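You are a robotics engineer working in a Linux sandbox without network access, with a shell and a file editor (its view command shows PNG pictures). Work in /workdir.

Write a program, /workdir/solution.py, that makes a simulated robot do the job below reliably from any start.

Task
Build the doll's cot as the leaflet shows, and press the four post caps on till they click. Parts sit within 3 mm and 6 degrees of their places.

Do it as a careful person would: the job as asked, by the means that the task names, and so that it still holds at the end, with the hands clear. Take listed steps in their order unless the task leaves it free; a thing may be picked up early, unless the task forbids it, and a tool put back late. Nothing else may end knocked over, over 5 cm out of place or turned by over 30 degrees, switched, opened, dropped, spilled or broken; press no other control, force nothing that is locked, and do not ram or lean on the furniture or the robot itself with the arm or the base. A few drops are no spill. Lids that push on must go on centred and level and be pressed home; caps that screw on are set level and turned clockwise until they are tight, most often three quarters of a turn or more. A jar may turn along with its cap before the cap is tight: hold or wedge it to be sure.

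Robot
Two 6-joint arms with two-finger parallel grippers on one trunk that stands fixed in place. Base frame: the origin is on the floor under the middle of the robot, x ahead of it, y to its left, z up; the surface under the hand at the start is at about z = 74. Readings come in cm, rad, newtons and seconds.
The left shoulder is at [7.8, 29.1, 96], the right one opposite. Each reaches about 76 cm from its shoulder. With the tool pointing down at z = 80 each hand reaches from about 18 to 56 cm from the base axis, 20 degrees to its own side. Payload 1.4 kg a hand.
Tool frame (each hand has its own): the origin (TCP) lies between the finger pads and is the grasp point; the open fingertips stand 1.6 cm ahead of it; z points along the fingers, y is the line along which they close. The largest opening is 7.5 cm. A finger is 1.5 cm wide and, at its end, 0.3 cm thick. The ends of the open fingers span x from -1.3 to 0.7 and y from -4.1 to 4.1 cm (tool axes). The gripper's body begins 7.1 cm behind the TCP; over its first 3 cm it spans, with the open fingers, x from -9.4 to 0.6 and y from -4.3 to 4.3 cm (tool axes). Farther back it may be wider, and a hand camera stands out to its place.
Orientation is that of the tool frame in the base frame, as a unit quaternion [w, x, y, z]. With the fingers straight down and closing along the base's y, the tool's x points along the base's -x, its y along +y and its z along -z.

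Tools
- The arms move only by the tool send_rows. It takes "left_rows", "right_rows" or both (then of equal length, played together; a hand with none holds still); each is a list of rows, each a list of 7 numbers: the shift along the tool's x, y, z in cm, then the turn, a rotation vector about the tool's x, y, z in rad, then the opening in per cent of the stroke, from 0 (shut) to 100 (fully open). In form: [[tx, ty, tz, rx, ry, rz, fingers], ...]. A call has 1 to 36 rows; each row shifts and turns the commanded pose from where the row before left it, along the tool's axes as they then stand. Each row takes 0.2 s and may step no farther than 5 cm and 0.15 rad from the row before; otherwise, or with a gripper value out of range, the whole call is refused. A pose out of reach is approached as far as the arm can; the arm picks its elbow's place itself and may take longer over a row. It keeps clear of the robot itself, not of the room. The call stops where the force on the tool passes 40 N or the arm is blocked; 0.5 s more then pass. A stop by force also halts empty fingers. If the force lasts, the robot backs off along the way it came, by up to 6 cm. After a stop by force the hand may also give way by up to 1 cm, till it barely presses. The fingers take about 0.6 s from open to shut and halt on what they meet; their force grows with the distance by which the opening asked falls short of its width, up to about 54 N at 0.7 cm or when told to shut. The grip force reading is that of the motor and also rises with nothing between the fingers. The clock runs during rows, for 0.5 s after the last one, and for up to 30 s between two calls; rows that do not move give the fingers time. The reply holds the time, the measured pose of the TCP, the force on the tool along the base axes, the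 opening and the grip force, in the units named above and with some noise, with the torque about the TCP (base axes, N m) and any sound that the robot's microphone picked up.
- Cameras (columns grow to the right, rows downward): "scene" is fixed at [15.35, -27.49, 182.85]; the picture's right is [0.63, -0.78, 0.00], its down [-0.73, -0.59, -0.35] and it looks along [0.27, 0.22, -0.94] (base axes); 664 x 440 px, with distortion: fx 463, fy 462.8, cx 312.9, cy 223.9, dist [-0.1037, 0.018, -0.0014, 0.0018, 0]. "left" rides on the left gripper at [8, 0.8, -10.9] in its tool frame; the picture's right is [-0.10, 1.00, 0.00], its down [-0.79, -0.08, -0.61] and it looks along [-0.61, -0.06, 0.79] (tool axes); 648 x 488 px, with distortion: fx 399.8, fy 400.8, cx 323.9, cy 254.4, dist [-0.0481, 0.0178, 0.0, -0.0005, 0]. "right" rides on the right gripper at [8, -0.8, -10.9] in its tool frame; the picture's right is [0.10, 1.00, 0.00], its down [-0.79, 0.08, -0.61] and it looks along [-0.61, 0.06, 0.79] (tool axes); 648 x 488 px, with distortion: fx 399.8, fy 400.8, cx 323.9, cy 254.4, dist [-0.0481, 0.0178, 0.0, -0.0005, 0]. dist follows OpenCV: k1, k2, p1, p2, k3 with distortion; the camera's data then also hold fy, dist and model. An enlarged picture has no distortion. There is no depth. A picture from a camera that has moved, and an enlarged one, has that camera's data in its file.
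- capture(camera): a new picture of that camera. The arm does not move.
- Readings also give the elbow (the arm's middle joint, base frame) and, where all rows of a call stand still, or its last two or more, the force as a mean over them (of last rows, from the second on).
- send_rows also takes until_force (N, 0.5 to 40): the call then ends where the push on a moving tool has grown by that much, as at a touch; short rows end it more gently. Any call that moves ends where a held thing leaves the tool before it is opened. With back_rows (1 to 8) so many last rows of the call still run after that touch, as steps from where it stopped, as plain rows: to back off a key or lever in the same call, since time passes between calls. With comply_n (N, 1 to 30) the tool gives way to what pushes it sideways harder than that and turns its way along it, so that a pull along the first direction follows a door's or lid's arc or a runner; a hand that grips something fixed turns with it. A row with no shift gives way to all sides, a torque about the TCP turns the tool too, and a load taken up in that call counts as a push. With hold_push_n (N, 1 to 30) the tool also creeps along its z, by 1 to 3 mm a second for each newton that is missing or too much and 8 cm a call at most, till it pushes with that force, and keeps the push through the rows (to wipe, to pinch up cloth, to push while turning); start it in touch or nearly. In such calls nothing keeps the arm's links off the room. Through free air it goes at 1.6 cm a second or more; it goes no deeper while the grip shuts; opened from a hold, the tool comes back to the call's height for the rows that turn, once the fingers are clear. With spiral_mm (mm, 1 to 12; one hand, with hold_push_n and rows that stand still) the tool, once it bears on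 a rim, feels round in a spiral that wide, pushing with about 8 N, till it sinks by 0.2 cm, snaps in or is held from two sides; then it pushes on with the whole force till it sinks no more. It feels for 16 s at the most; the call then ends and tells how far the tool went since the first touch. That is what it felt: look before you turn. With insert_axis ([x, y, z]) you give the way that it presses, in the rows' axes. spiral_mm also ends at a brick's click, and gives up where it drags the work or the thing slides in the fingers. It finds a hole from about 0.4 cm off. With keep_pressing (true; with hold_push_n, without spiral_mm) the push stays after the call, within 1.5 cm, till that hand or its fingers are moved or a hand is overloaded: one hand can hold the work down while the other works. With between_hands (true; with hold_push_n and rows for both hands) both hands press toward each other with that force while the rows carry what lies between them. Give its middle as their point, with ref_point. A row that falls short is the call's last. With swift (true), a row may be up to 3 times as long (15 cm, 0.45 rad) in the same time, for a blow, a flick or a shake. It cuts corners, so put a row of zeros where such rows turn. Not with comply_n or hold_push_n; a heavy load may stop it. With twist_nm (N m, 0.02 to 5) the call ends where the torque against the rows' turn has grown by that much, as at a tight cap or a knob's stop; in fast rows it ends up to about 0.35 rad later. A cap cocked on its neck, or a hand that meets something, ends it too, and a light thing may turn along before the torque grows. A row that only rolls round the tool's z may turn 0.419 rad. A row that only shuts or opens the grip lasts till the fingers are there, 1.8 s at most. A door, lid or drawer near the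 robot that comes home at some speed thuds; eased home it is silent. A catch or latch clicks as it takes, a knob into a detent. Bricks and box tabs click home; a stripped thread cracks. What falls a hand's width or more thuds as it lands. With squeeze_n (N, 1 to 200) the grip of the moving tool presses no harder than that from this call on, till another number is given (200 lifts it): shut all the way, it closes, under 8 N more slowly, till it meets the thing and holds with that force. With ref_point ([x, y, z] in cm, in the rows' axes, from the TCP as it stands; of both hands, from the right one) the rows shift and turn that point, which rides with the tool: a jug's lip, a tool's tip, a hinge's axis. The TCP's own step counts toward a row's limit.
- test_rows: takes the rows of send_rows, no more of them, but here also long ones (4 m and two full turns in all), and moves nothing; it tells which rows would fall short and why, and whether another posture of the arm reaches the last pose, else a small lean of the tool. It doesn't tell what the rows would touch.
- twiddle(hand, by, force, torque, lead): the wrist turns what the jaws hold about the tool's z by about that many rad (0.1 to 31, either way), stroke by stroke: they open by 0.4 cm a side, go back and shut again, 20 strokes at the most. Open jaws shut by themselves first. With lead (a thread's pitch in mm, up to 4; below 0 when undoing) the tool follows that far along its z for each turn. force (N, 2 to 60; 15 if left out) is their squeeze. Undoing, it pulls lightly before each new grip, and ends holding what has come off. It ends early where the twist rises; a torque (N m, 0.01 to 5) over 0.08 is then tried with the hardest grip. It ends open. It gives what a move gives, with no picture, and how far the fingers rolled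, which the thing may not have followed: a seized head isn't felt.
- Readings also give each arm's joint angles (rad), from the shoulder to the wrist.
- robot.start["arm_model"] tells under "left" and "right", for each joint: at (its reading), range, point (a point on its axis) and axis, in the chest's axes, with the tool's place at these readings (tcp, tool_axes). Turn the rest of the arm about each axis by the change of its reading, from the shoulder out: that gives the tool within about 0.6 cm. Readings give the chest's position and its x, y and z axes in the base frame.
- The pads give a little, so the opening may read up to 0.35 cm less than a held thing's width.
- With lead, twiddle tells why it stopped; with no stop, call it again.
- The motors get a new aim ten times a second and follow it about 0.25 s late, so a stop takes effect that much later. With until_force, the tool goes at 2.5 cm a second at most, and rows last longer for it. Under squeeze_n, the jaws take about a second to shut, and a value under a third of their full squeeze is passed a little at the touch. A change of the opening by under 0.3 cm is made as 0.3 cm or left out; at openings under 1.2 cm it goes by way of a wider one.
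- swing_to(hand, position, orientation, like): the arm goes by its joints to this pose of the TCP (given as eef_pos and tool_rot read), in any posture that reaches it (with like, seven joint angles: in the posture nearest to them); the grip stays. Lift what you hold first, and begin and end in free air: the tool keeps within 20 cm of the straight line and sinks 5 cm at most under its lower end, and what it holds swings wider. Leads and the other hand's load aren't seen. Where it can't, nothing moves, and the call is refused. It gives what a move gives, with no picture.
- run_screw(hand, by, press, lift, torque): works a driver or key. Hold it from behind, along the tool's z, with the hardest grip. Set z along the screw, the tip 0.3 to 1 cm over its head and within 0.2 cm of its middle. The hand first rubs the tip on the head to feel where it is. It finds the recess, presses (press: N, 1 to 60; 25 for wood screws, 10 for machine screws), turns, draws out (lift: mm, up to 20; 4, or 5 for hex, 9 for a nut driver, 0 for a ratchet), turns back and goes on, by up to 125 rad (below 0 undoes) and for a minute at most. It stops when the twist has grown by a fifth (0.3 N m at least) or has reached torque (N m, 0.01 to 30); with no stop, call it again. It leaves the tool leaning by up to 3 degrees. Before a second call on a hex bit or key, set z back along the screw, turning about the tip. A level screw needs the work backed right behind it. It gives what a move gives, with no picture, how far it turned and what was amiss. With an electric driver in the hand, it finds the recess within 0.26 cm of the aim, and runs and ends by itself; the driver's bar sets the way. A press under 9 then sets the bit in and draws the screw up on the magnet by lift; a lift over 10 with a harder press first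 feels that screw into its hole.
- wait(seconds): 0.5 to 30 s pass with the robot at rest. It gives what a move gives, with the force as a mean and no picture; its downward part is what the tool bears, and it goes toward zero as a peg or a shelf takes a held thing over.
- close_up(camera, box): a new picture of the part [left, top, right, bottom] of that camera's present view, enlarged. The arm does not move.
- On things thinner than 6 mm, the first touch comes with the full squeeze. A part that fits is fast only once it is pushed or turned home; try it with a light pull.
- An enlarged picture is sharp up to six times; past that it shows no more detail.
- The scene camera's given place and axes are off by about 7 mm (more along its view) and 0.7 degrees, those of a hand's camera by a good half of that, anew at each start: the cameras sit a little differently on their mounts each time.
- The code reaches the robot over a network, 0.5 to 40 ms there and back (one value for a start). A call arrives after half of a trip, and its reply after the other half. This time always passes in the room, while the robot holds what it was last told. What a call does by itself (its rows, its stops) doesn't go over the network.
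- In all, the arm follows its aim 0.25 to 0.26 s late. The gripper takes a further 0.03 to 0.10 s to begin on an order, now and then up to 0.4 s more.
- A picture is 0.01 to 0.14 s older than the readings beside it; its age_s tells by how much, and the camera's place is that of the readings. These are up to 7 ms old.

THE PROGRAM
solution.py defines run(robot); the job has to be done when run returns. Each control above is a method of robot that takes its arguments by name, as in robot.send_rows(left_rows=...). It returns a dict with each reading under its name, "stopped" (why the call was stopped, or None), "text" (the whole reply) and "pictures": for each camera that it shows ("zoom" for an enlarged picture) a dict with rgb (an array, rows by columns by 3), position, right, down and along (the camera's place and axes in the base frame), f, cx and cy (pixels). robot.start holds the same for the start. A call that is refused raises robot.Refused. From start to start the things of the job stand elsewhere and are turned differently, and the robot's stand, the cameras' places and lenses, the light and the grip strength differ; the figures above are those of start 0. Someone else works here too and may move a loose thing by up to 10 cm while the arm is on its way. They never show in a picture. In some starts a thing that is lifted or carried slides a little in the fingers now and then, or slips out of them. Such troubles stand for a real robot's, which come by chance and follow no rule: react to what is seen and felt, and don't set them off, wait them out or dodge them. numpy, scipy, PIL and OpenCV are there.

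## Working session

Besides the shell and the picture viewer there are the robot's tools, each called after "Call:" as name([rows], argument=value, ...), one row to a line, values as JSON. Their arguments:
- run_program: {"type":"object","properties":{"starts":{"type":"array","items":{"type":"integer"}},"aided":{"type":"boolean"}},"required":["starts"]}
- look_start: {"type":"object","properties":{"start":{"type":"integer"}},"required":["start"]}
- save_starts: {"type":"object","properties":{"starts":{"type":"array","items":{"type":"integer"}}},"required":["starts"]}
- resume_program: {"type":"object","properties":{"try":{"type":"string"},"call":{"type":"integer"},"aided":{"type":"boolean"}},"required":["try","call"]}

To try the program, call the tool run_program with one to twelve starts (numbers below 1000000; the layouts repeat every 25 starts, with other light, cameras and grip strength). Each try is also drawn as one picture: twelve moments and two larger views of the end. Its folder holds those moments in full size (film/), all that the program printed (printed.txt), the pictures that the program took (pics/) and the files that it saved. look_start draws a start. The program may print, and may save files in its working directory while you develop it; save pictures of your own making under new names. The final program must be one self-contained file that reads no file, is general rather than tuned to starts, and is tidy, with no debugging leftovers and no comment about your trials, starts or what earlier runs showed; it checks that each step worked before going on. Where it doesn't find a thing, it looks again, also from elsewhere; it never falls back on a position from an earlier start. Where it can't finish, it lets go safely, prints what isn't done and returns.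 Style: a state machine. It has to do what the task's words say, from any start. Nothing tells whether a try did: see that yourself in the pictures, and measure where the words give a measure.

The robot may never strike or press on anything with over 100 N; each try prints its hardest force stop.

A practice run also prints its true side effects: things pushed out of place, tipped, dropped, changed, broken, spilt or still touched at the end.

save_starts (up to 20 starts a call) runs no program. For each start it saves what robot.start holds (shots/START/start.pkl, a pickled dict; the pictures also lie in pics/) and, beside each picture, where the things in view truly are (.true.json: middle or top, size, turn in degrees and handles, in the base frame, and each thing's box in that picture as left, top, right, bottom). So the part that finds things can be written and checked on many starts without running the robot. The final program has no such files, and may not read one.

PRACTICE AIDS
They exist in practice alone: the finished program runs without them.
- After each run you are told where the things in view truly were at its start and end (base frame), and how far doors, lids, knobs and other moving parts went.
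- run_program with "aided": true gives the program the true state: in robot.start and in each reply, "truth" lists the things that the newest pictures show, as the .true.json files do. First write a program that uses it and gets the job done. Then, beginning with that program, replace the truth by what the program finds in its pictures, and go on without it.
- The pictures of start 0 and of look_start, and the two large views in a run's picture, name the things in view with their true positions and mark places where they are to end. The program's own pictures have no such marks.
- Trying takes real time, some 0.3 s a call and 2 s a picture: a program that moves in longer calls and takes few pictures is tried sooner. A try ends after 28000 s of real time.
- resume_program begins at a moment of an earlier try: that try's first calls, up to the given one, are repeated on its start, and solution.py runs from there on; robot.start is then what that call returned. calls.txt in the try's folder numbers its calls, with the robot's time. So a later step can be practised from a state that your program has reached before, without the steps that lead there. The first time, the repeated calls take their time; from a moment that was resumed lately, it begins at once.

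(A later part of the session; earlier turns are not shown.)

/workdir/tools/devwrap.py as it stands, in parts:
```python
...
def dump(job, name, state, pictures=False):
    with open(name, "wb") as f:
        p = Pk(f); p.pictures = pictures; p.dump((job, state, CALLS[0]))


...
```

```bash
cd /workdir && cat src/j_planner.py src/l_moves.py; which black ruff yapf autopep8; python3 -c "import black" 
```

```text
# ---------------------------------------------------------------- what to do next

LOOSE = (SLAT, RAIL, CAP)
FOOTPRINT = np.array([(x, y, z, 1.6) for x in np.linspace(-POST_X, POST_X, 9) for y in np.linspace(-POST_Y, POST_Y, 5) for z in (1, 6, 14)])
MEETINGS = flat_places(range(24, 45, 5), range(-12, 13, 6), 0, np.arange(24) * math.pi / 12)
MEETING_HEIGHTS, BACK_OFF = (87, 91, 95), 6.0


def matched(costs):
    """The rows and columns of the cheapest one-to-one pairs, and their costs."""
    costs = np.minimum(costs, HOPELESS)
    rows, columns = optimize.linear_sum_assignment(costs)
    return rows, columns, costs[rows, columns]


class Planner:
    """Picks the next errand. Parts that cannot be taken when their turn comes are laid handy first,
    and the frame is moved to another `site` if some slot cannot be reached where it stands."""

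    def __init__(self, arms, sight):
        self.arms, self.sight, self.frame = arms, sight, sight.frame
        self.filled, self.site, self.weighed, self.ground = {}, None, None, np.zeros((0, 2))
        self.setbacks, self.dice = 0, np.random.default_rng(0)

    def open_slots(self, step):
        return [slot for slot in step if slot not in self.filled]

    def open_steps(self):
        return [step for step in STEPS if self.open_slots(step)]

    def spare(self, step):
        return [thing for thing in self.sight.known(but=self.filled.values()) if thing.kind in step[0].kinds]

    def standing(self, but=None):
        return [thing for thing in self.sight.known(but=[but]) if not isinstance(thing.root.parent, Arm)]

    def left_over(self, step, but=None):
        """What stands round the cot when a step begins."""
        used = [kind for earlier in STEPS[:STEPS.index(step)] for kind in earlier[0].kinds]
        return [thing for thing in self.standing(but) if thing.root is not self.frame and thing.kind not in used]

    def later(self, site, step, part):
        """What may stand round a part when its turn comes."""
        return self.left_over(step, part) + built(site, step, slack=0.5)

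    def note_ground(self):
        """There is table wherever a thing has stood, and in between."""
        feet = [apply(thing.pose, thing.kind.body.corners[thing.kind.body.corners[:, 2] < 1]) for thing in self.standing() if thing.parent is None]
        self.ground = np.vstack([self.ground, np.vstack(feet)[:, :2]])
        self.ground = self.ground[ConvexHull(self.ground).vertices]

    def on_table(self, kind, places):
        edges = ConvexHull(self.ground).equations
        corners = np.array([(sx * kind.half[0], sy * kind.half[1], 0, 1) for sx in BOTH for sy in BOTH]) @ places.transpose(0, 2, 1)
        return (corners[..., :2] @ edges[:, :2].T + edges[:, 2]).max((1, 2)) < (1.6 if kind in HOOKS else 0.5)

    def free_places(self, kind, pitch, balls, things):
        """Places on the table with room for a thing, and how much room there is."""
        yaws = np.arange(0, max(kind.symmetry - 0.1, 0.1), math.pi / 12)
        places = flat_places(np.arange(22, 62, pitch), np.arange(-56, 30, pitch), TABLE, yaws)
        places = places[self.on_table(kind, places)]
        gap = clearance(places, balls, things, 6.0)
        return places[gap > 1.5], gap[gap > 1.5]

    # ---- costs

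    def varied(self, costs):
        """After a setback, other ways than the best ones get a chance."""
        return costs + self.dice.uniform(0, min(self.setbacks, 3), costs.shape)

    def takings(self, arm, part, things):
        if isinstance(part.parent, Arm):
            apart = np.linalg.norm((GRASPS[part.kind].poses - inv(part.place)) * [10, 10, 10, 1], axis=(2, 3))
            return np.where((apart == apart.min()) & (part.parent is arm), 0.0, np.inf)
        return self.varied(grasp_costs(arm, part.kind, part.pose, things))

    def puttings(self, arm, kind, site, slot, things):
        costs = grasp_costs(arm, kind, site @ slot.place, things, slot.heights)
        if kind in DIPS:
            costs = np.maximum(costs, grasp_costs(arm, kind, site @ slot.place @ COCKED[kind], things, (slot.entries[1] - 0.6, slot.heights[-1])))
        return np.where(GRASPS[kind].pitches[:, None] < 0, np.inf, self.varied(costs))

    def cot_at(self, site, slack=0.0):
        """The frame and what is in it now, as they would stand at a site."""
        return [Thing(thing.kind, site @ inv(self.frame.pose) @ thing.pose, slack=slack) for thing in self.sight.group(self.frame)]

    def takeable(self, part, things):
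        return any(grasp_costs(arm, part.kind, part.pose, things).min() < AWKWARD for arm in self.arms.values())

    def stranded(self):
        return [part for part in self.standing() if part.kind in LOOSE and part.parent is None and not self.takeable(part, self.standing(part))]

    def supply(self, part, things):
        """The cost of getting a part into each hand in each shape of grasp: at once, and by any means."""
        grasps = GRASPS[part.kind]
        direct = np.array([self.takings(arm, part, things).min(1) for arm in self.arms.values()]) + grasps.costs
        if part.kind in BOARDS:
            return direct, np.minimum(direct, (direct[::-1, :, None] + passing_costs(part.kind)).min(1) + grasps.costs)
        return direct, np.minimum(direct, RELAY_COST + grasps.costs)

    def pairings(self, site, step):
        """A part for each open slot: (slot, part, cost, whether it can go there at once), with the frame at a site."""
        slots, parts = self.open_slots(step), self.spare(step)
        supplies = [self.supply(part, self.later(site, step, part)) for part in parts]
        fits = [{kind: np.array([self.puttings(arm, kind, site, slot, self.left_over(step) + built(site, step, slot)).min(1) for arm in self.arms.values()])
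                 for kind in slot.kinds} for slot in slots]
        costs = np.array([[(supply + fit[part.kind]).min((1, 2)) for part, supply in zip(parts, supplies)] for fit in fits]).reshape(len(slots), -1, 2)
        return [(slots[i], parts[j], cost, costs[i, j, 0] <= cost) for i, j, cost in zip(*matched(costs[..., 1]))]

    def rough_costs(self, sites, step):
        """About what a step costs with the frame at each of many sites."""
        def fit(arm, kind, slot):
            tight = fitting_costs(arm.hand, kind, slot)
            costs, free = np.full((len(sites), *tight.shape), np.inf), np.isfinite(tight)
            costs[:, free] = reach_costs(arm, sites[:, None] @ (slot.place @ GRASPS[kind].poses[free]), slot.heights) + tight[free]
            return costs.min(2)

        parts = self.spare(step)
        supplies = [self.supply(part, [thing for thing in self.left_over(step, part) if thing.kind not in LOOSE])[1] for part in parts]
        fits = [{kind: np.stack([fit(arm, kind, slot) for arm in self.arms.values()], 1) for kind in slot.kinds} for slot in self.open_slots(step)]
        costs = np.array([[(supply + fit[part.kind]).min((1, 2)) for part, supply in zip(parts, supplies)] for fit in fits])
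        return np.array([matched(costs[..., k])[2].sum() for k in range(len(sites))]) if parts else 0.0

    # ---- errands

    def in_the_way(self, site):
        return [thing for thing in self.standing() if thing.kind in LOOSE and thing.parent is None and clearance(site, FOOTPRINT, [thing])[0] < 1.2]

    def frame_errand(self, site):
        """Carries the frame to a site along a straight line."""
        things = [thing for thing in self.standing() if thing not in self.in_the_way(site)]
        others, there = [thing for thing in things if thing.root is not self.frame], self.cot_at(site)
        errands = []
        for arm in self.arms.values():
            errand = Errand(arm, self.frame, self.takings(arm, self.frame, things), grasp_costs(arm, FRAME, site, others + there), site)
            way = raised([between(self.frame.pose, errand.target, share) for share in np.linspace(0, 1, 12)], errand.lift)
            if (np.isfinite(errand.cost) and clearance(way, FOOTPRINT, others).min() > 0.8 and room(arm.solve(way @ errand.grasp)).min() > LEAST_ROOM
                    and clearance(way @ errand.grasp, hand_balls(arm.hand, errand.width), others + BODY).min() > 0.8):
                errands.append(errand)
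        return cheapest(errands)

    def outlook(self, site, stranded):
        """The costs of the rest of the job with the frame at a site."""
        costs = [cost for step in self.open_steps() for _, _, cost, _ in self.pairings(site, step)]
        for part in stranded:
            step = next(step for step in STEPS if part.kind in step[0].kinds)
            soon = [thing for thing in self.standing(part) if thing.root is not self.frame] + self.cot_at(site, 0.5)
            if part in self.in_the_way(site) or not any(self.takeable(part, things) or self.drag(part, things)
                                                        for things in (soon, self.later(site, step, part))):
                costs.append(HOPELESS)
        return costs

    def better_site(self):
        """Where the frame has to go for all parts and slots to be in reach, or None if it may as well stay."""
        here, stranded = self.frame.pose, self.stranded()
        costs = self.outlook(here, stranded)
        if max(costs) < 0.8 * AWKWARD:
            return None
        fixed = [thing for thing in self.standing() if thing.kind not in LOOSE and thing.root is not self.frame]
        sites, gap = self.free_places(FRAME, 2.5, FOOTPRINT, fixed)
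        turns = wrap(np.arctan2(sites[:, 1, 0], sites[:, 0, 0]) - yaw_of(here), math.pi)
        sites[:, :3, :3] = hinge(2, yaw_of(here) + turns)[:, :3, :3]
        effort = 0.15 * np.linalg.norm(sites[:, :3, 3] - here[:3, 3], axis=1) + 1.5 * abs(turns) + 8 / gap
        effort += sum(RELAY_COST / 2 * (clearance(sites, FOOTPRINT, [thing]) < 1.2) for thing in self.standing() if thing.kind in LOOSE)
        guess = effort + sum(2 * (12 - clearance(sites, FOOTPRINT, [part], 12)) for part in stranded)
        guess += np.min([(reach_costs(arm, sites[:, None, None] @ GRASPS[FRAME].poses, (0,)).min(2) + self.takings(arm, self.frame, fixed).min(1)).min(1)
                         for arm in self.arms.values()], 0)
        near = np.argsort(guess)[:min(1200, np.isfinite(guess).sum())]
        near = near[np.argsort(guess[near] + sum(self.rough_costs(sites[near], step) for step in self.open_steps()))]
        options = [(sum(costs) - 2, True, here)]
        for k in near[:300]:
            errand = all(differs(site, sites[k], 3.0, 0.3) for *_, site in options) and self.frame_errand(sites[k])
            if errand:
                costs = self.outlook(sites[k], stranded)
                options.append((sum(costs) + effort[k] / 2 + errand.cost, max(costs) >= HOPELESS, sites[k]))
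            if len(options) > 30 or sum(not hopeless for _, hopeless, _ in options) > 5:
                break
        best = min(options, key=lambda option: option[0])
        return None if best is options[0] else best[2]

    def relay(self, part, step=None, slot=None):
        """Lays a part down nearby; for a slot, so that a hand can take it from there when its turn comes."""
        kind, grasps, things, arms = part.kind, GRASPS[part.kind], self.standing(but=part), list(self.arms.values())
        site = self.frame.pose if self.site is None else self.site
        spots, gap = self.free_places(kind, 3.0, skin_balls(kind, np.eye(4)), things + [Thing(PLOT, T) for T in (site, self.frame.pose)])
        takings = [self.takings(arm, part, things) for arm in arms]
        reach = np.stack([reach_costs(arm, spots[:, None, None] @ grasps.poses, grasps.heights).min(2) for arm in arms], 1) + grasps.costs
        costs = (reach + np.min(takings, 2)).min((1, 2)) + 0.05 * np.linalg.norm(spots[:, :3, 3] - part.pose[:3, 3], axis=1) + 6 / gap
        if slot:
            fits = np.array([self.puttings(arm, kind, site, slot, self.left_over(step, part) + built(site, step, slot)).min(1) for arm in arms])
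            costs += (reach + fits).min((1, 2))
        for k in np.argsort(costs)[:min(40, np.isfinite(costs).sum())]:
            errand = cheapest(Errand(arm, part, taking, grasp_costs(arm, kind, spots[k], things), spots[k]) for arm, taking in zip(arms, takings))
            if errand and (not slot or (self.supply(Thing(kind, spots[k]), self.later(site, step, part))[0] + fits).min() < RELAY_COST):
                return errand
        return None

    def drag(self, part, things):
        """Draws a flat part to where it can be taken, or at least nearer."""
        if part.kind not in HOOKS:
            return None
        hooks, skin, drags = HOOKS[part.kind], skin_balls(part.kind, np.eye(4)), []
        poses, least = part.pose @ hooks.poses, min(clearance(part.pose, skin, things)[0] - 0.1, 0.8)

        def hook_costs(arm, by, wanted):
            costs = np.where(wanted < HOPELESS, reach_costs(arm, moved(poses, by), (0, Drag.lift)), np.inf)
            return costs + gap_costs(arm.hand, moved(poses, by), (0, Drag.lift), np.zeros(len(poses)), things, np.isfinite(costs))

        for arm in self.arms.values():
            first, pulls = self.varied(0.5 * hook_costs(arm, (0, 0, 0), 0.0)) + 3 * poses[..., 2, 2], []
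            for swerve, length in itertools.product(np.linspace(-1.6, 1.6, 13), (4, 7, 10, 14, 19, 25)) if np.isfinite(first).any() else ():
                by = -apply(turn(z=azimuth(arm.hand, part.pose[:3, 3]) + swerve), (length, 0, 0))
                way = unit(by) @ part.pose[:3, :3]
                costs = first + np.where(hooks.normals @ way < -0.6, 3 * hooks.normals @ way + 0.4 * abs(np.cross(hooks.spots, way)[:, 2]), np.inf)[:, None]
                if (np.isfinite(costs).any() and self.on_table(part.kind, moved(part.pose, by)[None])[0]
                        and clearance([moved(part.pose, share * by) for share in np.linspace(0, 1, length)], skin, things).min() > least):
                    taking = min(grasp_costs(other, part.kind, moved(part.pose, by), things).min() for other in self.arms.values())
                    taking = min(taking, AWKWARD if length * math.cos(swerve) > 3 else np.inf)
                    pulls.append((2 * taking + 0.2 * length + 0.5 * abs(swerve) + costs, by))
            for costs, by in sorted(pulls, key=lambda pull: pull[0].min())[:5]:
                costs = costs + 0.2 * hook_costs(arm, by, hook_costs(arm, by / 2, costs))
                drags.append(Drag(arm, part, hooks.poses[costs.argmin(), 0], moved(part.pose, by), costs.min()))
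        return cheapest(drags)

    def handover(self, giver, part, slot):
        """One hand takes a board and passes it, high over the table, to the other, which sets it in."""
        grasps, things = GRASPS[part.kind], self.standing(but=part)
        taker = next(arm for arm in self.arms.values() if arm is not giver)
        taking, putting = self.takings(giver, part, things), self.puttings(taker, part.kind, self.frame.pose, slot, things)
        places = np.vstack([raised(MEETINGS, height) for height in MEETING_HEIGHTS])
        places = places[clearance(places, skin_balls(part.kind, np.eye(4)), things) > 3]

        def meeting_costs(arm, poses):
            return sum(reach_costs(arm, places[:, None] @ (poses @ shift(z=-back)), (0,)) for back in (0, BACK_OFF)) / 2

        ends = (taking.min(1) + grasps.costs)[:, None] + passing_costs(part.kind) + putting.min(1) + grasps.costs
        givings, gettings = np.unravel_index(np.argsort(ends, axis=None)[:200:8], ends.shape)
        costs = ends[givings, gettings] + meeting_costs(giver, grasps.poses[givings, 0]) + meeting_costs(taker, grasps.poses[gettings, 1])
        for best in np.argsort(costs, axis=None)[:min(300, np.isfinite(costs).sum())]:
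            k, pair = np.unravel_index(best, costs.shape)
            given, got = givings[pair], gettings[pair]
            if all(gaps(places[k] @ T @ [shift(), shift(z=-BACK_OFF)], hand_balls(arm.hand, 4), things + BODY).min() > 2.5
                   for arm, T in ((giver, grasps.poses[given, 0]), (taker, grasps.poses[got, 1]))):
                errand = Errand(giver, part, taking, only(taking, given, 0), places[k])
                errand.sequel = Errand(taker, part, only(putting, got, 1), putting, slot.place, slot)
                errand.cost = costs[k, pair]
                return errand
        return None

    def insertion(self, part, slot):
        things = self.standing(but=part)
        strays = [thing for thing in things if thing is not self.frame and thing not in self.filled.values()]
        if clearance([raised(self.frame.pose @ slot.place, height) for height in slot.heights], skin_balls(part.kind, np.eye(4)), strays).min() < 0:
            return None
        errand = cheapest(Errand(arm, part, self.takings(arm, part, things), self.puttings(arm, part.kind, self.frame.pose, slot, things), slot.place, slot)
                          for arm in self.arms.values())
        if part.kind in BOARDS and (errand is None or errand.cost > PASSING_COST):
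            return cheapest([errand] + [self.handover(arm, part, slot) for arm in self.arms.values()])
        return errand

    def preparation(self):
        """The next errand that has to come before the building, if there is one."""
        self.note_ground()
        errand = next(filter(None, (self.drag(part, self.standing(part)) for part in self.stranded())), None)
        if errand:
            return errand
        if self.weighed is None or differs(self.weighed, self.frame.pose, 1.5, 0.15):
            self.site, self.weighed = self.better_site(), self.frame.pose
        site = self.frame.pose if self.site is None else self.site
        blocking = [] if self.site is None else self.in_the_way(site)
        for step in self.open_steps():
            if step[0].kinds[0] in LOOSE:
                for slot, part, cost, direct in self.pairings(site, step):
                    if part in blocking or not direct and cost < HOPELESS:
                        errand = self.relay(part, step, slot) or part in blocking and self.relay(part)
                        if errand:
                            return errand
        return None if self.site is None else self.frame_errand(site)

    def moving_on(self, slot, part):
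        """A spindle gets to the other hand by way of a hole that can be filled again."""
        return cheapest(self.insertion(placed, slot) for hole, placed in self.filled.items() if placed.kind is SPINDLE and self.insertion(part, hole))

    def next_insertion(self, held):
        """Far slots are filled first, as parts in the near ones could bar the way."""
        step = self.open_steps()[0]
        pairs = [(slot, part) for slot, part, *_ in self.pairings(self.frame.pose, step)]
        pairs.sort(key=lambda pair: -apply(self.frame.pose, pair[0].place[:3, 3])[0])
        for slot, part in pairs + list(itertools.product(self.open_slots(step), self.spare(step))):
            if held in (None, part):
                errand = self.insertion(part, slot) or part.kind is SPINDLE and not held and self.moving_on(slot, part)
                if errand:
                    return errand
        return None

    def next_errand(self, held):
        if held is self.frame:
            return None
        if held:
            fitting = held in self.spare(self.open_steps()[0]) and not (held.kind in LOOSE and self.setbacks % 3 == 2)
            return fitting and self.next_insertion(held) or held.kind in LOOSE and self.relay(held) or None
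        return self.preparation() or self.next_insertion(None)


# ---------------------------------------------------------------- getting about

OVERHEAD = 18.0  # the hands travel this high over the table, clear of the cot wherever it stands
DISTANCES = (21, 26, 32, 39, 48, 60)  # of a camera from what it looks at
SIGHTLINES = [[(0, -0.2, 1)], [(0, -0.45, 1), (-0.45, -0.3, 1), (0.45, -0.3, 1)]]  # in its axes, the better ones first


class NoWay(Trouble):
    """There is no free way to a pose."""


class Mover:
    """Takes the hands through the room, clear of the things and of each other."""

    def __init__(self, arms, sight):
        self.arms, self.sight = arms, sight

    def other(self, arm):
        return next(other for other in self.arms.values() if other is not arm)

    def load(self, arm):
        return [thing for thing in self.sight.kit if arm in (thing.parent, thing.root.parent)]

    def balls(self, arm):
        """The hand and what it holds."""
        return np.vstack([hand_balls(arm.hand, arm.opening)] + [skin_balls(thing.kind, inv(arm.pose) @ thing.pose) for thing in self.load(arm)])

    def obstacles(self, arm):
        return self.sight.known(but=self.load(arm)) + self.other(arm).limbs() + BODY

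    def go(self, arm, *goals):
        """Takes a hand to the first of some poses to which there is a way, and tells which."""
        for k, goal in enumerate(goals):
            way = route(arm, goal, self.balls(arm), self.obstacles(arm))
            if way is not None:
                arm.swing(way)
                return k
        raise NoWay(f"the {arm.hand} arm finds no free way")

    def visit(self, arm, poses, costs):
        """Takes a hand to about the cheapest of some poses, and tells which."""
        best = np.argsort(costs)[:6]
        self.rise(arm)
        return best[self.go(arm, *poses[best])]

    def rise(self, arm):
        """Takes a hand up from among the things."""
        poses, balls = np.array([arm.pose, *escapes(arm.hand, arm.pose)]), self.balls(arm)
        scores = np.minimum(height_over_table(poses, balls), OVERHEAD) - 0.15 * np.linalg.norm((poses - arm.pose) * [25, 25, 25, 1], axis=(1, 2))
        usable = (room(arm.solve(poses)) > 1.5) & (gaps(poses, balls, self.obstacles(arm)) > 1.5)
        if usable.any() and scores[usable].max() > scores[0] + 1:
            with contextlib.suppress(NoWay):
                self.go(arm, poses[usable][scores[usable].argmax()])

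    def travel(self, arm, goal):
        self.rise(arm)
        self.go(arm, goal)

    def rest(self, arm):
        if differs(arm.pose, rest_pose(arm.hand), 4.0, 0.3):
            self.travel(arm, rest_pose(arm.hand))

    def free_viewpoints(self, arm, target, height=OVERHEAD):
        """Poses from which a hand can look at a point; if it can, with its lowest part at least so high over the table."""
        balls, found = self.balls(arm), np.zeros((0, 4, 4))
        for sightlines in SIGHTLINES:
            poses = viewpoints(arm, target, DISTANCES, sightlines)
            if self.sight.leaflet.place is None:
                poses = poses[(poses[:, 2, 3] > 102) | (poses[:, 0, 3] < 42)]
            poses = poses[gaps(poses, balls, self.obstacles(arm)) > 2.6]
            joints = chain(arm.hand, arm.solve(poses))[0]
            forearms = [moved(np.tile(np.eye(4), (len(poses), 1, 1)), at) for at in (joints[:, 2:4].mean(1), joints[:, 3])]
            apart = clearance(forearms, np.array([(0, 0, 0, 5.0)]), self.other(arm).limbs()).reshape(2, -1).min(0)
            found = np.vstack([found, poses[apart > 1]])
            if len(found) > 5:
                heights = height_over_table(found, balls)
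                return found[heights >= min(height, np.sort(heights)[-6])]
        raise Trouble(f"the {arm.hand} hand finds no place to look from")

    def openness(self, arm, poses, target, things):
        """How far the camera's line of sight to a point keeps from some things, and that line."""
        lines = (poses @ MOUNT[arm.hand])[:, :3, 3] - target
        along = np.array([shift(*target + share * line) for line in lines for share in np.linspace(0.1, 0.95, 14) ** 1.3])
        return clearance(along, np.zeros((1, 4)), things, 3.0).reshape(len(poses), -1).min(1), lines

    def lookouts(self, arm, target, near, things=()):
        """Views of a point past some things from up to three different poses, the handiest for a later pose first."""
        poses = self.free_viewpoints(arm, target)
        postures, (clear, lines) = arm.solve(poses), self.openness(arm, poses, target, things)
        costs = np.linalg.norm(postures - arm.solve(near), axis=1) + 0.02 * np.linalg.norm(lines, axis=1) - 0.3 * clear
        costs += 6 * np.maximum(1.6 - self.openness(arm, poses, target, BODY)[0], 0)
        for _ in range(3):
            best = self.visit(arm, poses, costs)
            yield self.sight.look(arm)
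            costs += 3 * np.maximum(1 - np.linalg.norm(postures - postures[best], axis=1) / 0.8, 0)

    def watch(self, part, goal):
        """Takes the free hand to where its camera sees a part, a board from its face, and leaves the other room to take it to a pose."""
        holder, arm = part.parent, self.other(part.parent)
        arm.set_opening(FULL_OPENING)
        poses, balls = self.free_viewpoints(arm, part.pose[:3, 3], 3.0), self.balls(arm)
        around = self.sight.known(but=[part] + self.sight.group(self.sight.frame))
        clear, lines = self.openness(arm, poses, part.pose[:3, 3], holder.limbs() + around)
        costs = 0.012 * np.linalg.norm(lines, axis=1) - 0.2 * clear - (part.kind in BOARDS) * abs(unit(lines) @ part.pose[:3, 0])
        for limbs, apart in zip(zip(holder.limbs(), holder.limbs(holder.solve(goal))), (3.0, 7.0)):
            costs += 0.2 * (apart - clearance(poses, balls, limbs, apart))
        self.visit(arm, poses, costs + 0.2 * arm.shyness(arm.solve(poses)))which: no black in (/usr/local/sbin:/usr/local/bin:/usr/sbin:/usr/bin:/sbin:/bin)
which: no ruff in (/usr/local/sbin:/usr/local/bin:/usr/sbin:/usr/bin:/sbin:/bin)
which: no yapf in (/usr/local/sbin:/usr/local/bin:/usr/sbin:/usr/bin:/sbin:/bin)
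which: no autopep8 in (/usr/local/sbin:/usr/local/bin:/usr/sbin:/usr/bin:/sbin:/bin)
Traceback (most recent call last):
  File "<string>", line 1, in <module>
    import black
ModuleNotFoundError: No module named 'black'
```

```bash
cd /workdir && cp -r src /tmp/src_031 && cat > tools/wrap.py <<'EOF'
"""Breaks over-long lines inside brackets; checks that the syntax tree stays the same."""
import ast, glob, io, tokenize
LIMIT = 120
def candidates(text):
    out = {}
    stack = []
    toks = list(tokenize.generate_tokens(io.StringIO(text).readline))
    for prev, t in zip(toks, toks[1:]):
        if prev.type == tokenize.OP and prev.string in '([{':
            stack.append((prev.end[1], prev.string, prev.start[0]))
        elif prev.type == tokenize.OP and prev.string in ')]}':
            stack.pop()
        if not stack or prev.end[0] != t.start[0]:
            continue
        rank = None
        if t.type == tokenize.NAME and t.string == 'for': rank = 0
        elif t.type == tokenize.NAME and t.string in ('and', 'or'): rank = 0.2
        elif t.type == tokenize.NAME and t.string == 'if': rank = 0.1
        elif prev.string == ',' and t.type not in (tokenize.NL, tokenize.COMMENT): rank = 0.5
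        elif t.string in ('+', '-') and t.start[1] > prev.end[1] and prev.string != ',': rank = 0.8
        if rank is not None:
            out.setdefault(t.start[0], []).append((t.start[1], stack[-1][0], len(stack) + rank, stack[-1][1]))
    return out
for f in sorted(glob.glob('/workdir/src/*.py')):
    text = was = open(f).read()
    skip = set()
    while True:
        lines, cands = text.split('\n'), candidates(text)
        for n, line in enumerate(lines, 1):
            if len(line) > LIMIT and line not in skip and not line.lstrip().startswith('dbg('):
                ok = [(r, -c, i) for c, i, r, b in cands.get(n, []) if c <= LIMIT + 1 and i + len(line) - c <= LIMIT and c - i > 12 and i < 60 and r < 2 and len(line) - c > 12]
                if not ok:
                    skip.add(line); continue
                r, c, i = min(ok); c = -c
                lines[n - 1:n] = [line[:c].rstrip(), ' ' * i + line[c:]]
                text = '\n'.join(lines)
                break
        else:
            break
    assert ast.dump(ast.parse(text)) == ast.dump(ast.parse(was))
    open(f, 'w').write(text)
EOF
python3 tools/wrap.py; diff -r /tmp/src_031 src | grep '^>' ; echo; awk 'length>120 && !/^ *dbg\(/ {print FILENAME": "$0}' src/*.py | wc -l
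```

```text
>                                     (1, 1, q[2] - right_angle, (0, 0, UPPER_ARM)),
>                                     (1, 1, q[3] - right_angle, (24.5, 0, 6)),
>         solids += [box((sx * a, sx * b), (sy * 4.3, sy * 5.3), (3.8, 4.5), WOOD)
>                    for a, b in ((1.87, 4.93), (8.67, 10.8))]
> CAP = Kind("post cap", YELLOW,
>            [round_solid(0, 0, [(1.15, 0), (1.15, 1.52), (0.93, 2.09), (0.41, 2.4)], YELLOW, pitch=0.15)],
> HEEL = ((-5.6, -4.7), (-6.5, -5.3), (-7.4, -5.8),
>         (-8.3, -6.2))  # where the back of a finger juts out beyond those sections
>     rings = [[(x, side * y, z) for x in (front, back) for y in (outer, inner)]
>              for z, front, back, outer, inner in FINGER_SECTIONS]
>         balls += [(x, inner + radius, z, radius)
>                   for x in np.linspace(front - radius, back + radius, 1 + int((front - back) / pitch))]
>              [block((-10, 8), (-38, 38), (0, 27)), block((0, 17.0), (-44, 44), (5, 6.5))]
>              + [column(6, 30 * s, (0, 27), 9.0) for s in BOTH])
>         across *= np.where(((picture.project(points + 0.02 * normals[keep].sum(1)) - pixels) * across).sum(1) < 0,
>                            -1, 1)[:, None]
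>         strength = (np.tanh(drop)
>                     + 0.4 * np.tanh(sharp / 0.2)) * usable * np.exp(-0.5 * (offsets[9:-9] / (reach + 1)) ** 2)
>         self.support = linalg.eigh(slope[hit].T @ slope[hit] + held, slope[due].T @ slope[due] + held,
>                                    eigvals_only=True)[0]
>         return [Thing(HAND, self.pose_at(q)),
>                 Thing(FOREARM_TUBE, pose(np.c_[side, np.cross(along, side), along], elbow))]
>         self.ways = np.where(abs(aim - self.aim) < 1e-4, self.ways,
>                              np.sign(went) * (abs(went) > 6e-4) * (went * (aim - self.q) > 0))
>         self.link.call("swing_to", hand=self.hand, position=self.reading("eef_pos"),
>                        orientation=self.reading("tool_rot"),
>         self.kit = [self.frame, self.leaflet,
>                     *(Thing(kind) for kind in [RAIL] * 2 + [SLAT] * 3 + [CAP] * 4), stand, rack]
>         fit = calibration.fit(picture, lambda x: inv(calibration.mount(hand, x)), scene_at, FINGER_FLOOR,
>                               (5, 3, 2), first, 2)
>         around = [(thing.kind.body, inv(self.frame.pose) @ thing.pose)
>                   for thing in others if not isinstance(thing.parent, Arm)]
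>         return calibration.fit(view.picture,
>                                lambda x: inv(calibration.camera(view.hand, view.q, x)) @ calibration.frame(x),
>         outlines = [Outline(picture, scene, i, most=100).search(3) for picture, scene in scenes
>                     for i in range(len(group))]
>                 middle = apply(slide(view.picture, scene, reach, tracked=len(group))[0] @ scene[0][1],
>                                (0, 0, root.kind.height / 2))
>         return [view for at, view in sorted(seen, key=lambda s: norm(s[0]))
>                 if at[2] > 5 and view.picture.inside(view.picture.project(at), 25)]
>             return calibration.fit(view.picture, seen_at, lambda T: [(part.kind.body, T)] + rest, floor,
>                                    reaches), calibration.P
>     return tool_pose((*shoulder(hand)[:2] + radius * np.array([math.cos(heading), math.sin(heading)]), height),
>                      heading, pitch)
>         poses += [moved(T, target - apply(T @ MOUNT[arm.hand], distance * unit(line))) for distance in distances
>                   for line in sightlines]
>     for height, way in itertools.product((0, 2.5, 5, 9, 14, 19),
>                                          (0 * back, 4 * inward, 10 * inward, 18 * inward, 5 * back, 12 * back)):
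>         funnels = [free[end] - 0.2 + 0.15 * np.linalg.norm(stops[:, :3, 3] - poses[end, :3, 3], axis=1)
>                    for end in (0, 1)]
>     return [Thing(FRAME, site, slack=slack)] + [Thing(slot.kinds[0], site @ slot.place, slack=slack)
>                                                 for slot in slots if slot is not but]
>     return max(z * math.cos(pitch) + max(front * math.sin(pitch), back * math.sin(pitch))
>                for z, front, back, _, _ in FINGER_SECTIONS[:2])
> COCKED = {kind: np.array([[way.cocked(grasp, 0, 0, way.roll) for grasp in turns] for turns in GRASPS[kind].poses])
>           for kind, way in DIPS.items()}
>             for swerve, lean, roll in itertools.product(np.linspace(-1.2, 1.2, 9), (0.3, 0.55, 0.75, 0.9, 1.0),
>                                                         np.arange(-2, 3) * math.pi / 4):
>     return gap_costs(hand, site @ slot.place @ grasps.poses, slot.heights, grasps.widths + 2 * RELEASE,
>                      built(site, step, slot))
>     leans, apart = np.add.outer(grasps.pitches,
>                                 grasps.pitches), -np.add.outer(grasps.poses[:, 0, 1, 3], grasps.poses[:, 0, 1, 3])
>     return min((errand for errand in errands if errand and np.isfinite(errand.cost)), key=lambda errand: errand.cost,
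>                default=None)
>         feet = [apply(thing.pose, thing.kind.body.corners[thing.kind.body.corners[:, 2] < 1])
>                 for thing in self.standing() if thing.parent is None]
>         return [Thing(thing.kind, site @ inv(self.frame.pose) @ thing.pose, slack=slack)
>                 for thing in self.sight.group(self.frame)]
>         return [part for part in self.standing()
>                 if part.kind in LOOSE and part.parent is None and not self.takeable(part, self.standing(part))]
>             costs[:, free] = reach_costs(arm, sites[:, None] @ (slot.place @ GRASPS[kind].poses[free]),
>                                          slot.heights) + tight[free]
>         supplies = [self.supply(part, [thing for thing in self.left_over(step, part) if thing.kind not in LOOSE])[1]
>                     for part in parts]
>         fits = [{kind: np.stack([fit(arm, kind, slot) for arm in self.arms.values()], 1) for kind in slot.kinds}
>                 for slot in self.open_slots(step)]
>         return [thing for thing in self.standing()
>                 if thing.kind in LOOSE and thing.parent is None and clearance(site, FOOTPRINT, [thing])[0] < 1.2]
>             errand = Errand(arm, self.frame, self.takings(arm, self.frame, things),
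>                             grasp_costs(arm, FRAME, site, others + there), site)
>             if (np.isfinite(errand.cost) and clearance(way, FOOTPRINT, others).min() > 0.8
>                 and room(arm.solve(way @ errand.grasp)).min() > LEAST_ROOM
>         effort += sum(RELAY_COST / 2 * (clearance(sites, FOOTPRINT, [thing]) < 1.2)
>                       for thing in self.standing() if thing.kind in LOOSE)
>         spots, gap = self.free_places(kind, 3.0, skin_balls(kind, np.eye(4)),
>                                       things + [Thing(PLOT, T) for T in (site, self.frame.pose)])
>         reach = np.stack([reach_costs(arm, spots[:, None, None] @ grasps.poses, grasps.heights).min(2) for arm in arms],
>                          1) + grasps.costs
>             errand = cheapest(Errand(arm, part, taking, grasp_costs(arm, kind, spots[k], things), spots[k])
>                               for arm, taking in zip(arms, takings))
>             return costs + gap_costs(arm.hand, moved(poses, by), (0, Drag.lift), np.zeros(len(poses)), things,
>                                      np.isfinite(costs))
>             for swerve, length in itertools.product(np.linspace(-1.6, 1.6, 13),
>                                                     (4, 7, 10, 14, 19, 25)) if np.isfinite(first).any() else ():
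>                 costs = first + np.where(hooks.normals @ way < -0.6, 3 * hooks.normals @ way
>                                          + 0.4 * abs(np.cross(hooks.spots, way)[:, 2]), np.inf)[:, None]
>                     taking = min(grasp_costs(other, part.kind, moved(part.pose, by), things).min()
>                                  for other in self.arms.values())
>         taking, putting = self.takings(giver, part,
>                                        things), self.puttings(taker, part.kind, self.frame.pose, slot, things)
>         if clearance([raised(self.frame.pose @ slot.place, height) for height in slot.heights],
>                      skin_balls(part.kind, np.eye(4)), strays).min() < 0:
>         return cheapest(self.insertion(placed, slot) for hole, placed in self.filled.items()
>                         if placed.kind is SPINDLE and self.insertion(part, hole))
>         return np.vstack([hand_balls(arm.hand, arm.opening)]
>                          + [skin_balls(thing.kind, inv(arm.pose) @ thing.pose) for thing in self.load(arm)])
>         scores = np.minimum(height_over_table(poses, balls),
>                             OVERHEAD) - 0.15 * np.linalg.norm((poses - arm.pose) * [25, 25, 25, 1], axis=(1, 2))
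>             forearms = [moved(np.tile(np.eye(4), (len(poses), 1, 1)), at)
>                         for at in (joints[:, 2:4].mean(1), joints[:, 3])]
>             poses = self.mover.free_viewpoints(arm, apply(self.frame.pose, (0, 0, 6)), 12.0
>                                                if not self.sight.missing() else OVERHEAD)
>         spots = [middle + (x, y, 0)
>                  for x, y in ((0, 0), (14, 0), (-14, 0), (8, 22), (-10, 22), (12, -24), (-12, -24), (0, -42))]
>         part_seen = any(self.sight.sight_held(view, part)
>                         for view in (views[:1] if part.kind in BOARDS else views[::-1]))
>         calibration.learn_touch(lambda x: apply(calibration.tool(arm.hand, arm.q, x) @ calibration.held(x), corner)[2]
>                                 - TABLE - POST_TOP, 0.05)
>         print("The cot is built."
>               if not self.silent_caps else f"Not done: {self.silent_caps} of the caps did not click.")
>         left = [f"{len(self.planner.open_slots(step))} {' or '.join(kind.name for kind in step[0].kinds)}"
>                 for step in self.planner.open_steps()]

61
```

```bash
cd /workdir && sleep 3; awk 'length>120 && !/^ *dbg\(/ {print substr(FILENAME,5,1)":"FNR": "$0}' src/*.py
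```

```text
c:73:                 ([(0.25, 0), (0.4, 0.15), (0.4, TENON)], [(0.62, TENON), (0.62, 9.65)], [(0.4, 9.65), (0.4, 10.55), (0.25, 10.7)])],
c:92: FINGER_SECTIONS = np.array([(1.6, 0.45, -0.34, 0.22, 0.0), (1.5, 0.62, -0.75, 0.265, 0.0), (-1.04, 0.55, -2.82, 0.766, 0.056),
c:164:             + [block((-12, 3), (-8, 8), (-12, -4.5)), column(-4.4, 0, (-30, -12), 7.5), block((0, 13), (-5.5, 5.5), (-16.5, -7))])
c:169:     """Something of a kind, placed in the room or on a parent: another thing or a hand. It may be `slack` off its place."""
c:188:     """For each of a stack of poses, the least gap between the balls that ride with it and the things, up to `enough`."""
d:90:             self.masks[material, shrink] = cv2.GaussianBlur(self.likeness(material, small).astype(np.float32), (0, 0), 0.8)
d:126:         probes = np.vstack([pixels + d * across for d in (-0.3, -2.0 - 2.0 * creases[:, None], 1.0, 3.0 + creases[:, None])])
d:169:         """How far the found edges lie from the body's outline at this pose; one is what blur and rounded edges explain."""
d:194:             slope = np.array([self.misses(scene_of(self.x + 1e-4 * e)) - miss for e in np.diag(sigma)]).T / (1e-4 * sigma)
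g:174:         yaws = np.linspace(-0.3, 0.3, 9) if kind is LEAFLET else np.arange(0, period + 0.01, min(1.7 / kind.half.max(), 0.3))
g:186:             found.append(max((slid(T @ turn(z=d), 2.0) for d in (-0.08, -0.04, 0, 0.04, 0.08)), key=lambda guess: guess[0]))
g:222:                 if fit.good(30, 0.35 if root.kind is LEAFLET else 0.6) and not self.overlaps(root) and self.agreement(views, root) > 0.45:
g:281:         """Finds how a part lies between the fingers of either hand, also after it has slid. Returns the fit, or None."""
g:287:             return inv(calibration.camera(view.hand, view.q, x)) @ calibration.tool(arm.hand, arm.q, x) @ calibration.held(x)
g:301:         shaded = part.kind is SPINDLE and fit.count >= 25 and fit.share > 0.75  # in the hand's shadow it does not look white
h:55:     """Postures on the way to a pose, the goal's too, such that moves by the joints keep the balls clear of the things; or None."""
h:61:     marks = (np.array([(0, 0, 0, 1), (-9, 0, -9, 1), (9, 0, -11, 1), (0, 12, 0, 1)]) @ poses.transpose(0, 2, 1))[..., :3]
i:55:     return Grasps([((0, y, top - 0.75), ACROSS, p, 0.6, 0.08 * abs(y) + max(y, 0) + 0.5 * abs(p - 0.3) + 5 * max(p - 0.9, 0))
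i:60:     """Poses straight above; but a tool that leans backwards, as to reach under the robot's edge, withdraws along its fingers."""
i:61:     return moved(poses, height * np.where(poses[..., 2, :1] > 0.25, poses[..., :3, 2] / np.minimum(poses[..., 2, 2:3], -0.5), (0, 0, 1)))
i:66:     SLAT: Grasps([((0, -y, 0.15 + tip_drop(p)), ACROSS, p, 3.6, cost + p) for y, cost in ((0, 0), (1.5, 0.15), (3, 0.3), (4.4, 1.5))
i:68:     RAIL: Grasps([((-x, 0, 0.2 + tip_drop(p)), 0, p, 2.2, 0.15 * x + p + 6 * (x > 5)) for x in (0, 2.3, 4.6, 9.4, 11.5) for p in PITCHES],
i:72:     SPINDLE: Grasps([((0, 0, 9.0 - 1.5 * p), 0, p, 1.24, 1.5 * p) for p in np.arange(0, 0.95, 0.15)], ALL_ROUND, 3.5, 0.8),
i:73:     CAP: Grasps([((-0.8 * math.sin(p), 0, 0.3 + tip_drop(p)), 0, p, 2.3, 1.5 * abs(p) + (p < 0)) for p in (-0.75, -0.6, -0.3, *PITCHES, 0.68)],
i:76:                    for x, p in ((0.4, 0.0), (1.4, 0.1), (3.6, 0.3), (5.2, 0.45), (6.2, 0.55), (6.8, 0.65))], HALF_TURNS, 6.0, 0.9)}
i:83:     """How a part goes in between two guides: cocked, with one corner first and that one set `inset` clear of its guide's end.
i:86:     and the part's roll and yaw about it. The corner nearer to the arm leads, or for a grasp in the middle the `far` one.
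i:95:         return np.array([(0, s * self.half, 0) for s in BOTH]) * (1 if (grasp[1, 0] < 0) != (self.far and abs(grasp[1, 3]) < 0.8) else -1)
i:104:                                              (-0.7, -0.3, 0.035, -0.03), (-0.8, -0.2, 0.03, 0), (-0.9, -0.1, 0.015, 0)]))
i:105: DIPS[SLAT] = Dip(5.2, 0.3, [(-0.55, 0.0, 0.12, 0), (-0.65, -0.35, 0.11, 0), (-0.7, -0.35, 0.06, 0), (-0.75, -0.25, 0.045, 0.03),
i:112:     """Poses of the shut hand with its fingertips just behind an edge of a flat part; the `spots` there and the edges' `normals`."""
i:117:         edges = [(0, x, y * share) for share in (shares if y > x else [0])] + [(ACROSS, y, x * share) for share in (shares if x > y else [0])]
i:162:     poses, heights = raised(place, max(TABLE - place[..., 2, 3].min(), 0)) @ grasps.poses, grasps.heights if heights is None else heights
i:177:     """The cost of passing a board from each shape of grasp to each other one: the backs of the hands have to lean apart."""
i:179:     back = np.array([(np.interp(-z, -FINGER_SECTIONS[:, 0], FINGER_SECTIONS[:, 2]), 0, z, 1) for z in np.linspace(1.6, -12, 28)])
j:6: FOOTPRINT = np.array([(x, y, z, 1.6) for x in np.linspace(-POST_X, POST_X, 9) for y in np.linspace(-POST_Y, POST_Y, 5) for z in (1, 6, 14)])
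j:57:         corners = np.array([(sx * kind.half[0], sy * kind.half[1], 0, 1) for sx in BOTH for sy in BOTH]) @ places.transpose(0, 2, 1)
j:83:             costs = np.maximum(costs, grasp_costs(arm, kind, site @ slot.place @ COCKED[kind], things, (slot.entries[1] - 0.6, slot.heights[-1])))
j:110:         fits = [{kind: np.array([self.puttings(arm, kind, site, slot, self.left_over(step) + built(site, step, slot)).min(1) for arm in self.arms.values()])
j:112:         costs = np.array([[(supply + fit[part.kind]).min((1, 2)) for part, supply in zip(parts, supplies)] for fit in fits]).reshape(len(slots), -1, 2)
j:129:         costs = np.array([[(supply + fit[part.kind]).min((1, 2)) for part, supply in zip(parts, supplies)] for fit in fits])
j:146:             way = raised([between(self.frame.pose, errand.target, share) for share in np.linspace(0, 1, 12)], errand.lift)
j:178:         guess += np.min([(reach_costs(arm, sites[:, None, None] @ GRASPS[FRAME].poses, (0,)).min(2) + self.takings(arm, self.frame, fixed).min(1)).min(1)
j:202:         costs = (reach + np.min(takings, 2)).min((1, 2)) + 0.05 * np.linalg.norm(spots[:, :3, 3] - part.pose[:3, 3], axis=1) + 6 / gap
j:204:             fits = np.array([self.puttings(arm, kind, site, slot, self.left_over(step, part) + built(site, step, slot)).min(1) for arm in arms])
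j:209:             if errand and (not slot or (self.supply(Thing(kind, spots[k]), self.later(site, step, part))[0] + fits).min() < RELAY_COST):
j:234:                         and clearance([moved(part.pose, share * by) for share in np.linspace(0, 1, length)], skin, things).min() > least):
j:258:         costs = ends[givings, gettings] + meeting_costs(giver, grasps.poses[givings, 0]) + meeting_costs(taker, grasps.poses[gettings, 1])
j:262:             if all(gaps(places[k] @ T @ [shift(), shift(z=-BACK_OFF)], hand_balls(arm.hand, 4), things + BODY).min() > 2.5
j:276:         errand = cheapest(Errand(arm, part, self.takings(arm, part, things), self.puttings(arm, part.kind, self.frame.pose, slot, things), slot.place, slot)
l:68:         """Poses from which a hand can look at a point; if it can, with its lowest part at least so high over the table."""
l:88:         along = np.array([shift(*target + share * line) for line in lines for share in np.linspace(0.1, 0.95, 14) ** 1.3])
l:103:         """Takes the free hand to where its camera sees a part, a board from its face, and leaves the other room to take it to a pose."""
l:109:         costs = 0.012 * np.linalg.norm(lines, axis=1) - 0.2 * clear - (part.kind in BOARDS) * abs(unit(lines) @ part.pose[:3, 0])
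m:19:         self.mover, self.planner, self.frame = Mover(self.arms, self.sight), Planner(self.arms, self.sight), self.sight.frame
m:129:             if not any(self.sighted(view, thing) for view in self.mover.lookouts(arm, apply(was, (0, 0, min(thing.kind.height / 2, 6))), near, others)):
m:149:             if not self.sighted(self.sight.look(arm), thing, wide=False) and in_view(arm.hand, arm.pose, apply(thing.pose, (0, 0, thing.kind.height / 2))):
m:300:         """Looks at the frame and the held part; with the other hand too for a board, which stands edgewise to its own camera."""
m:456:         """Looks whether the part sits in its place. If two views show it askew, or show that it is not there, the slot is open again."""
m:464:                 proud = other.good(25, 0.6, 0.0) and other.hits > 1.25 * fit.hits and (other.pose - part.pose)[2, 3] > 0.2
m:526:         left += [f"the click of {len(self.loose_caps) + self.silent_caps} post cap"] * bool(self.loose_caps or self.silent_caps)
```

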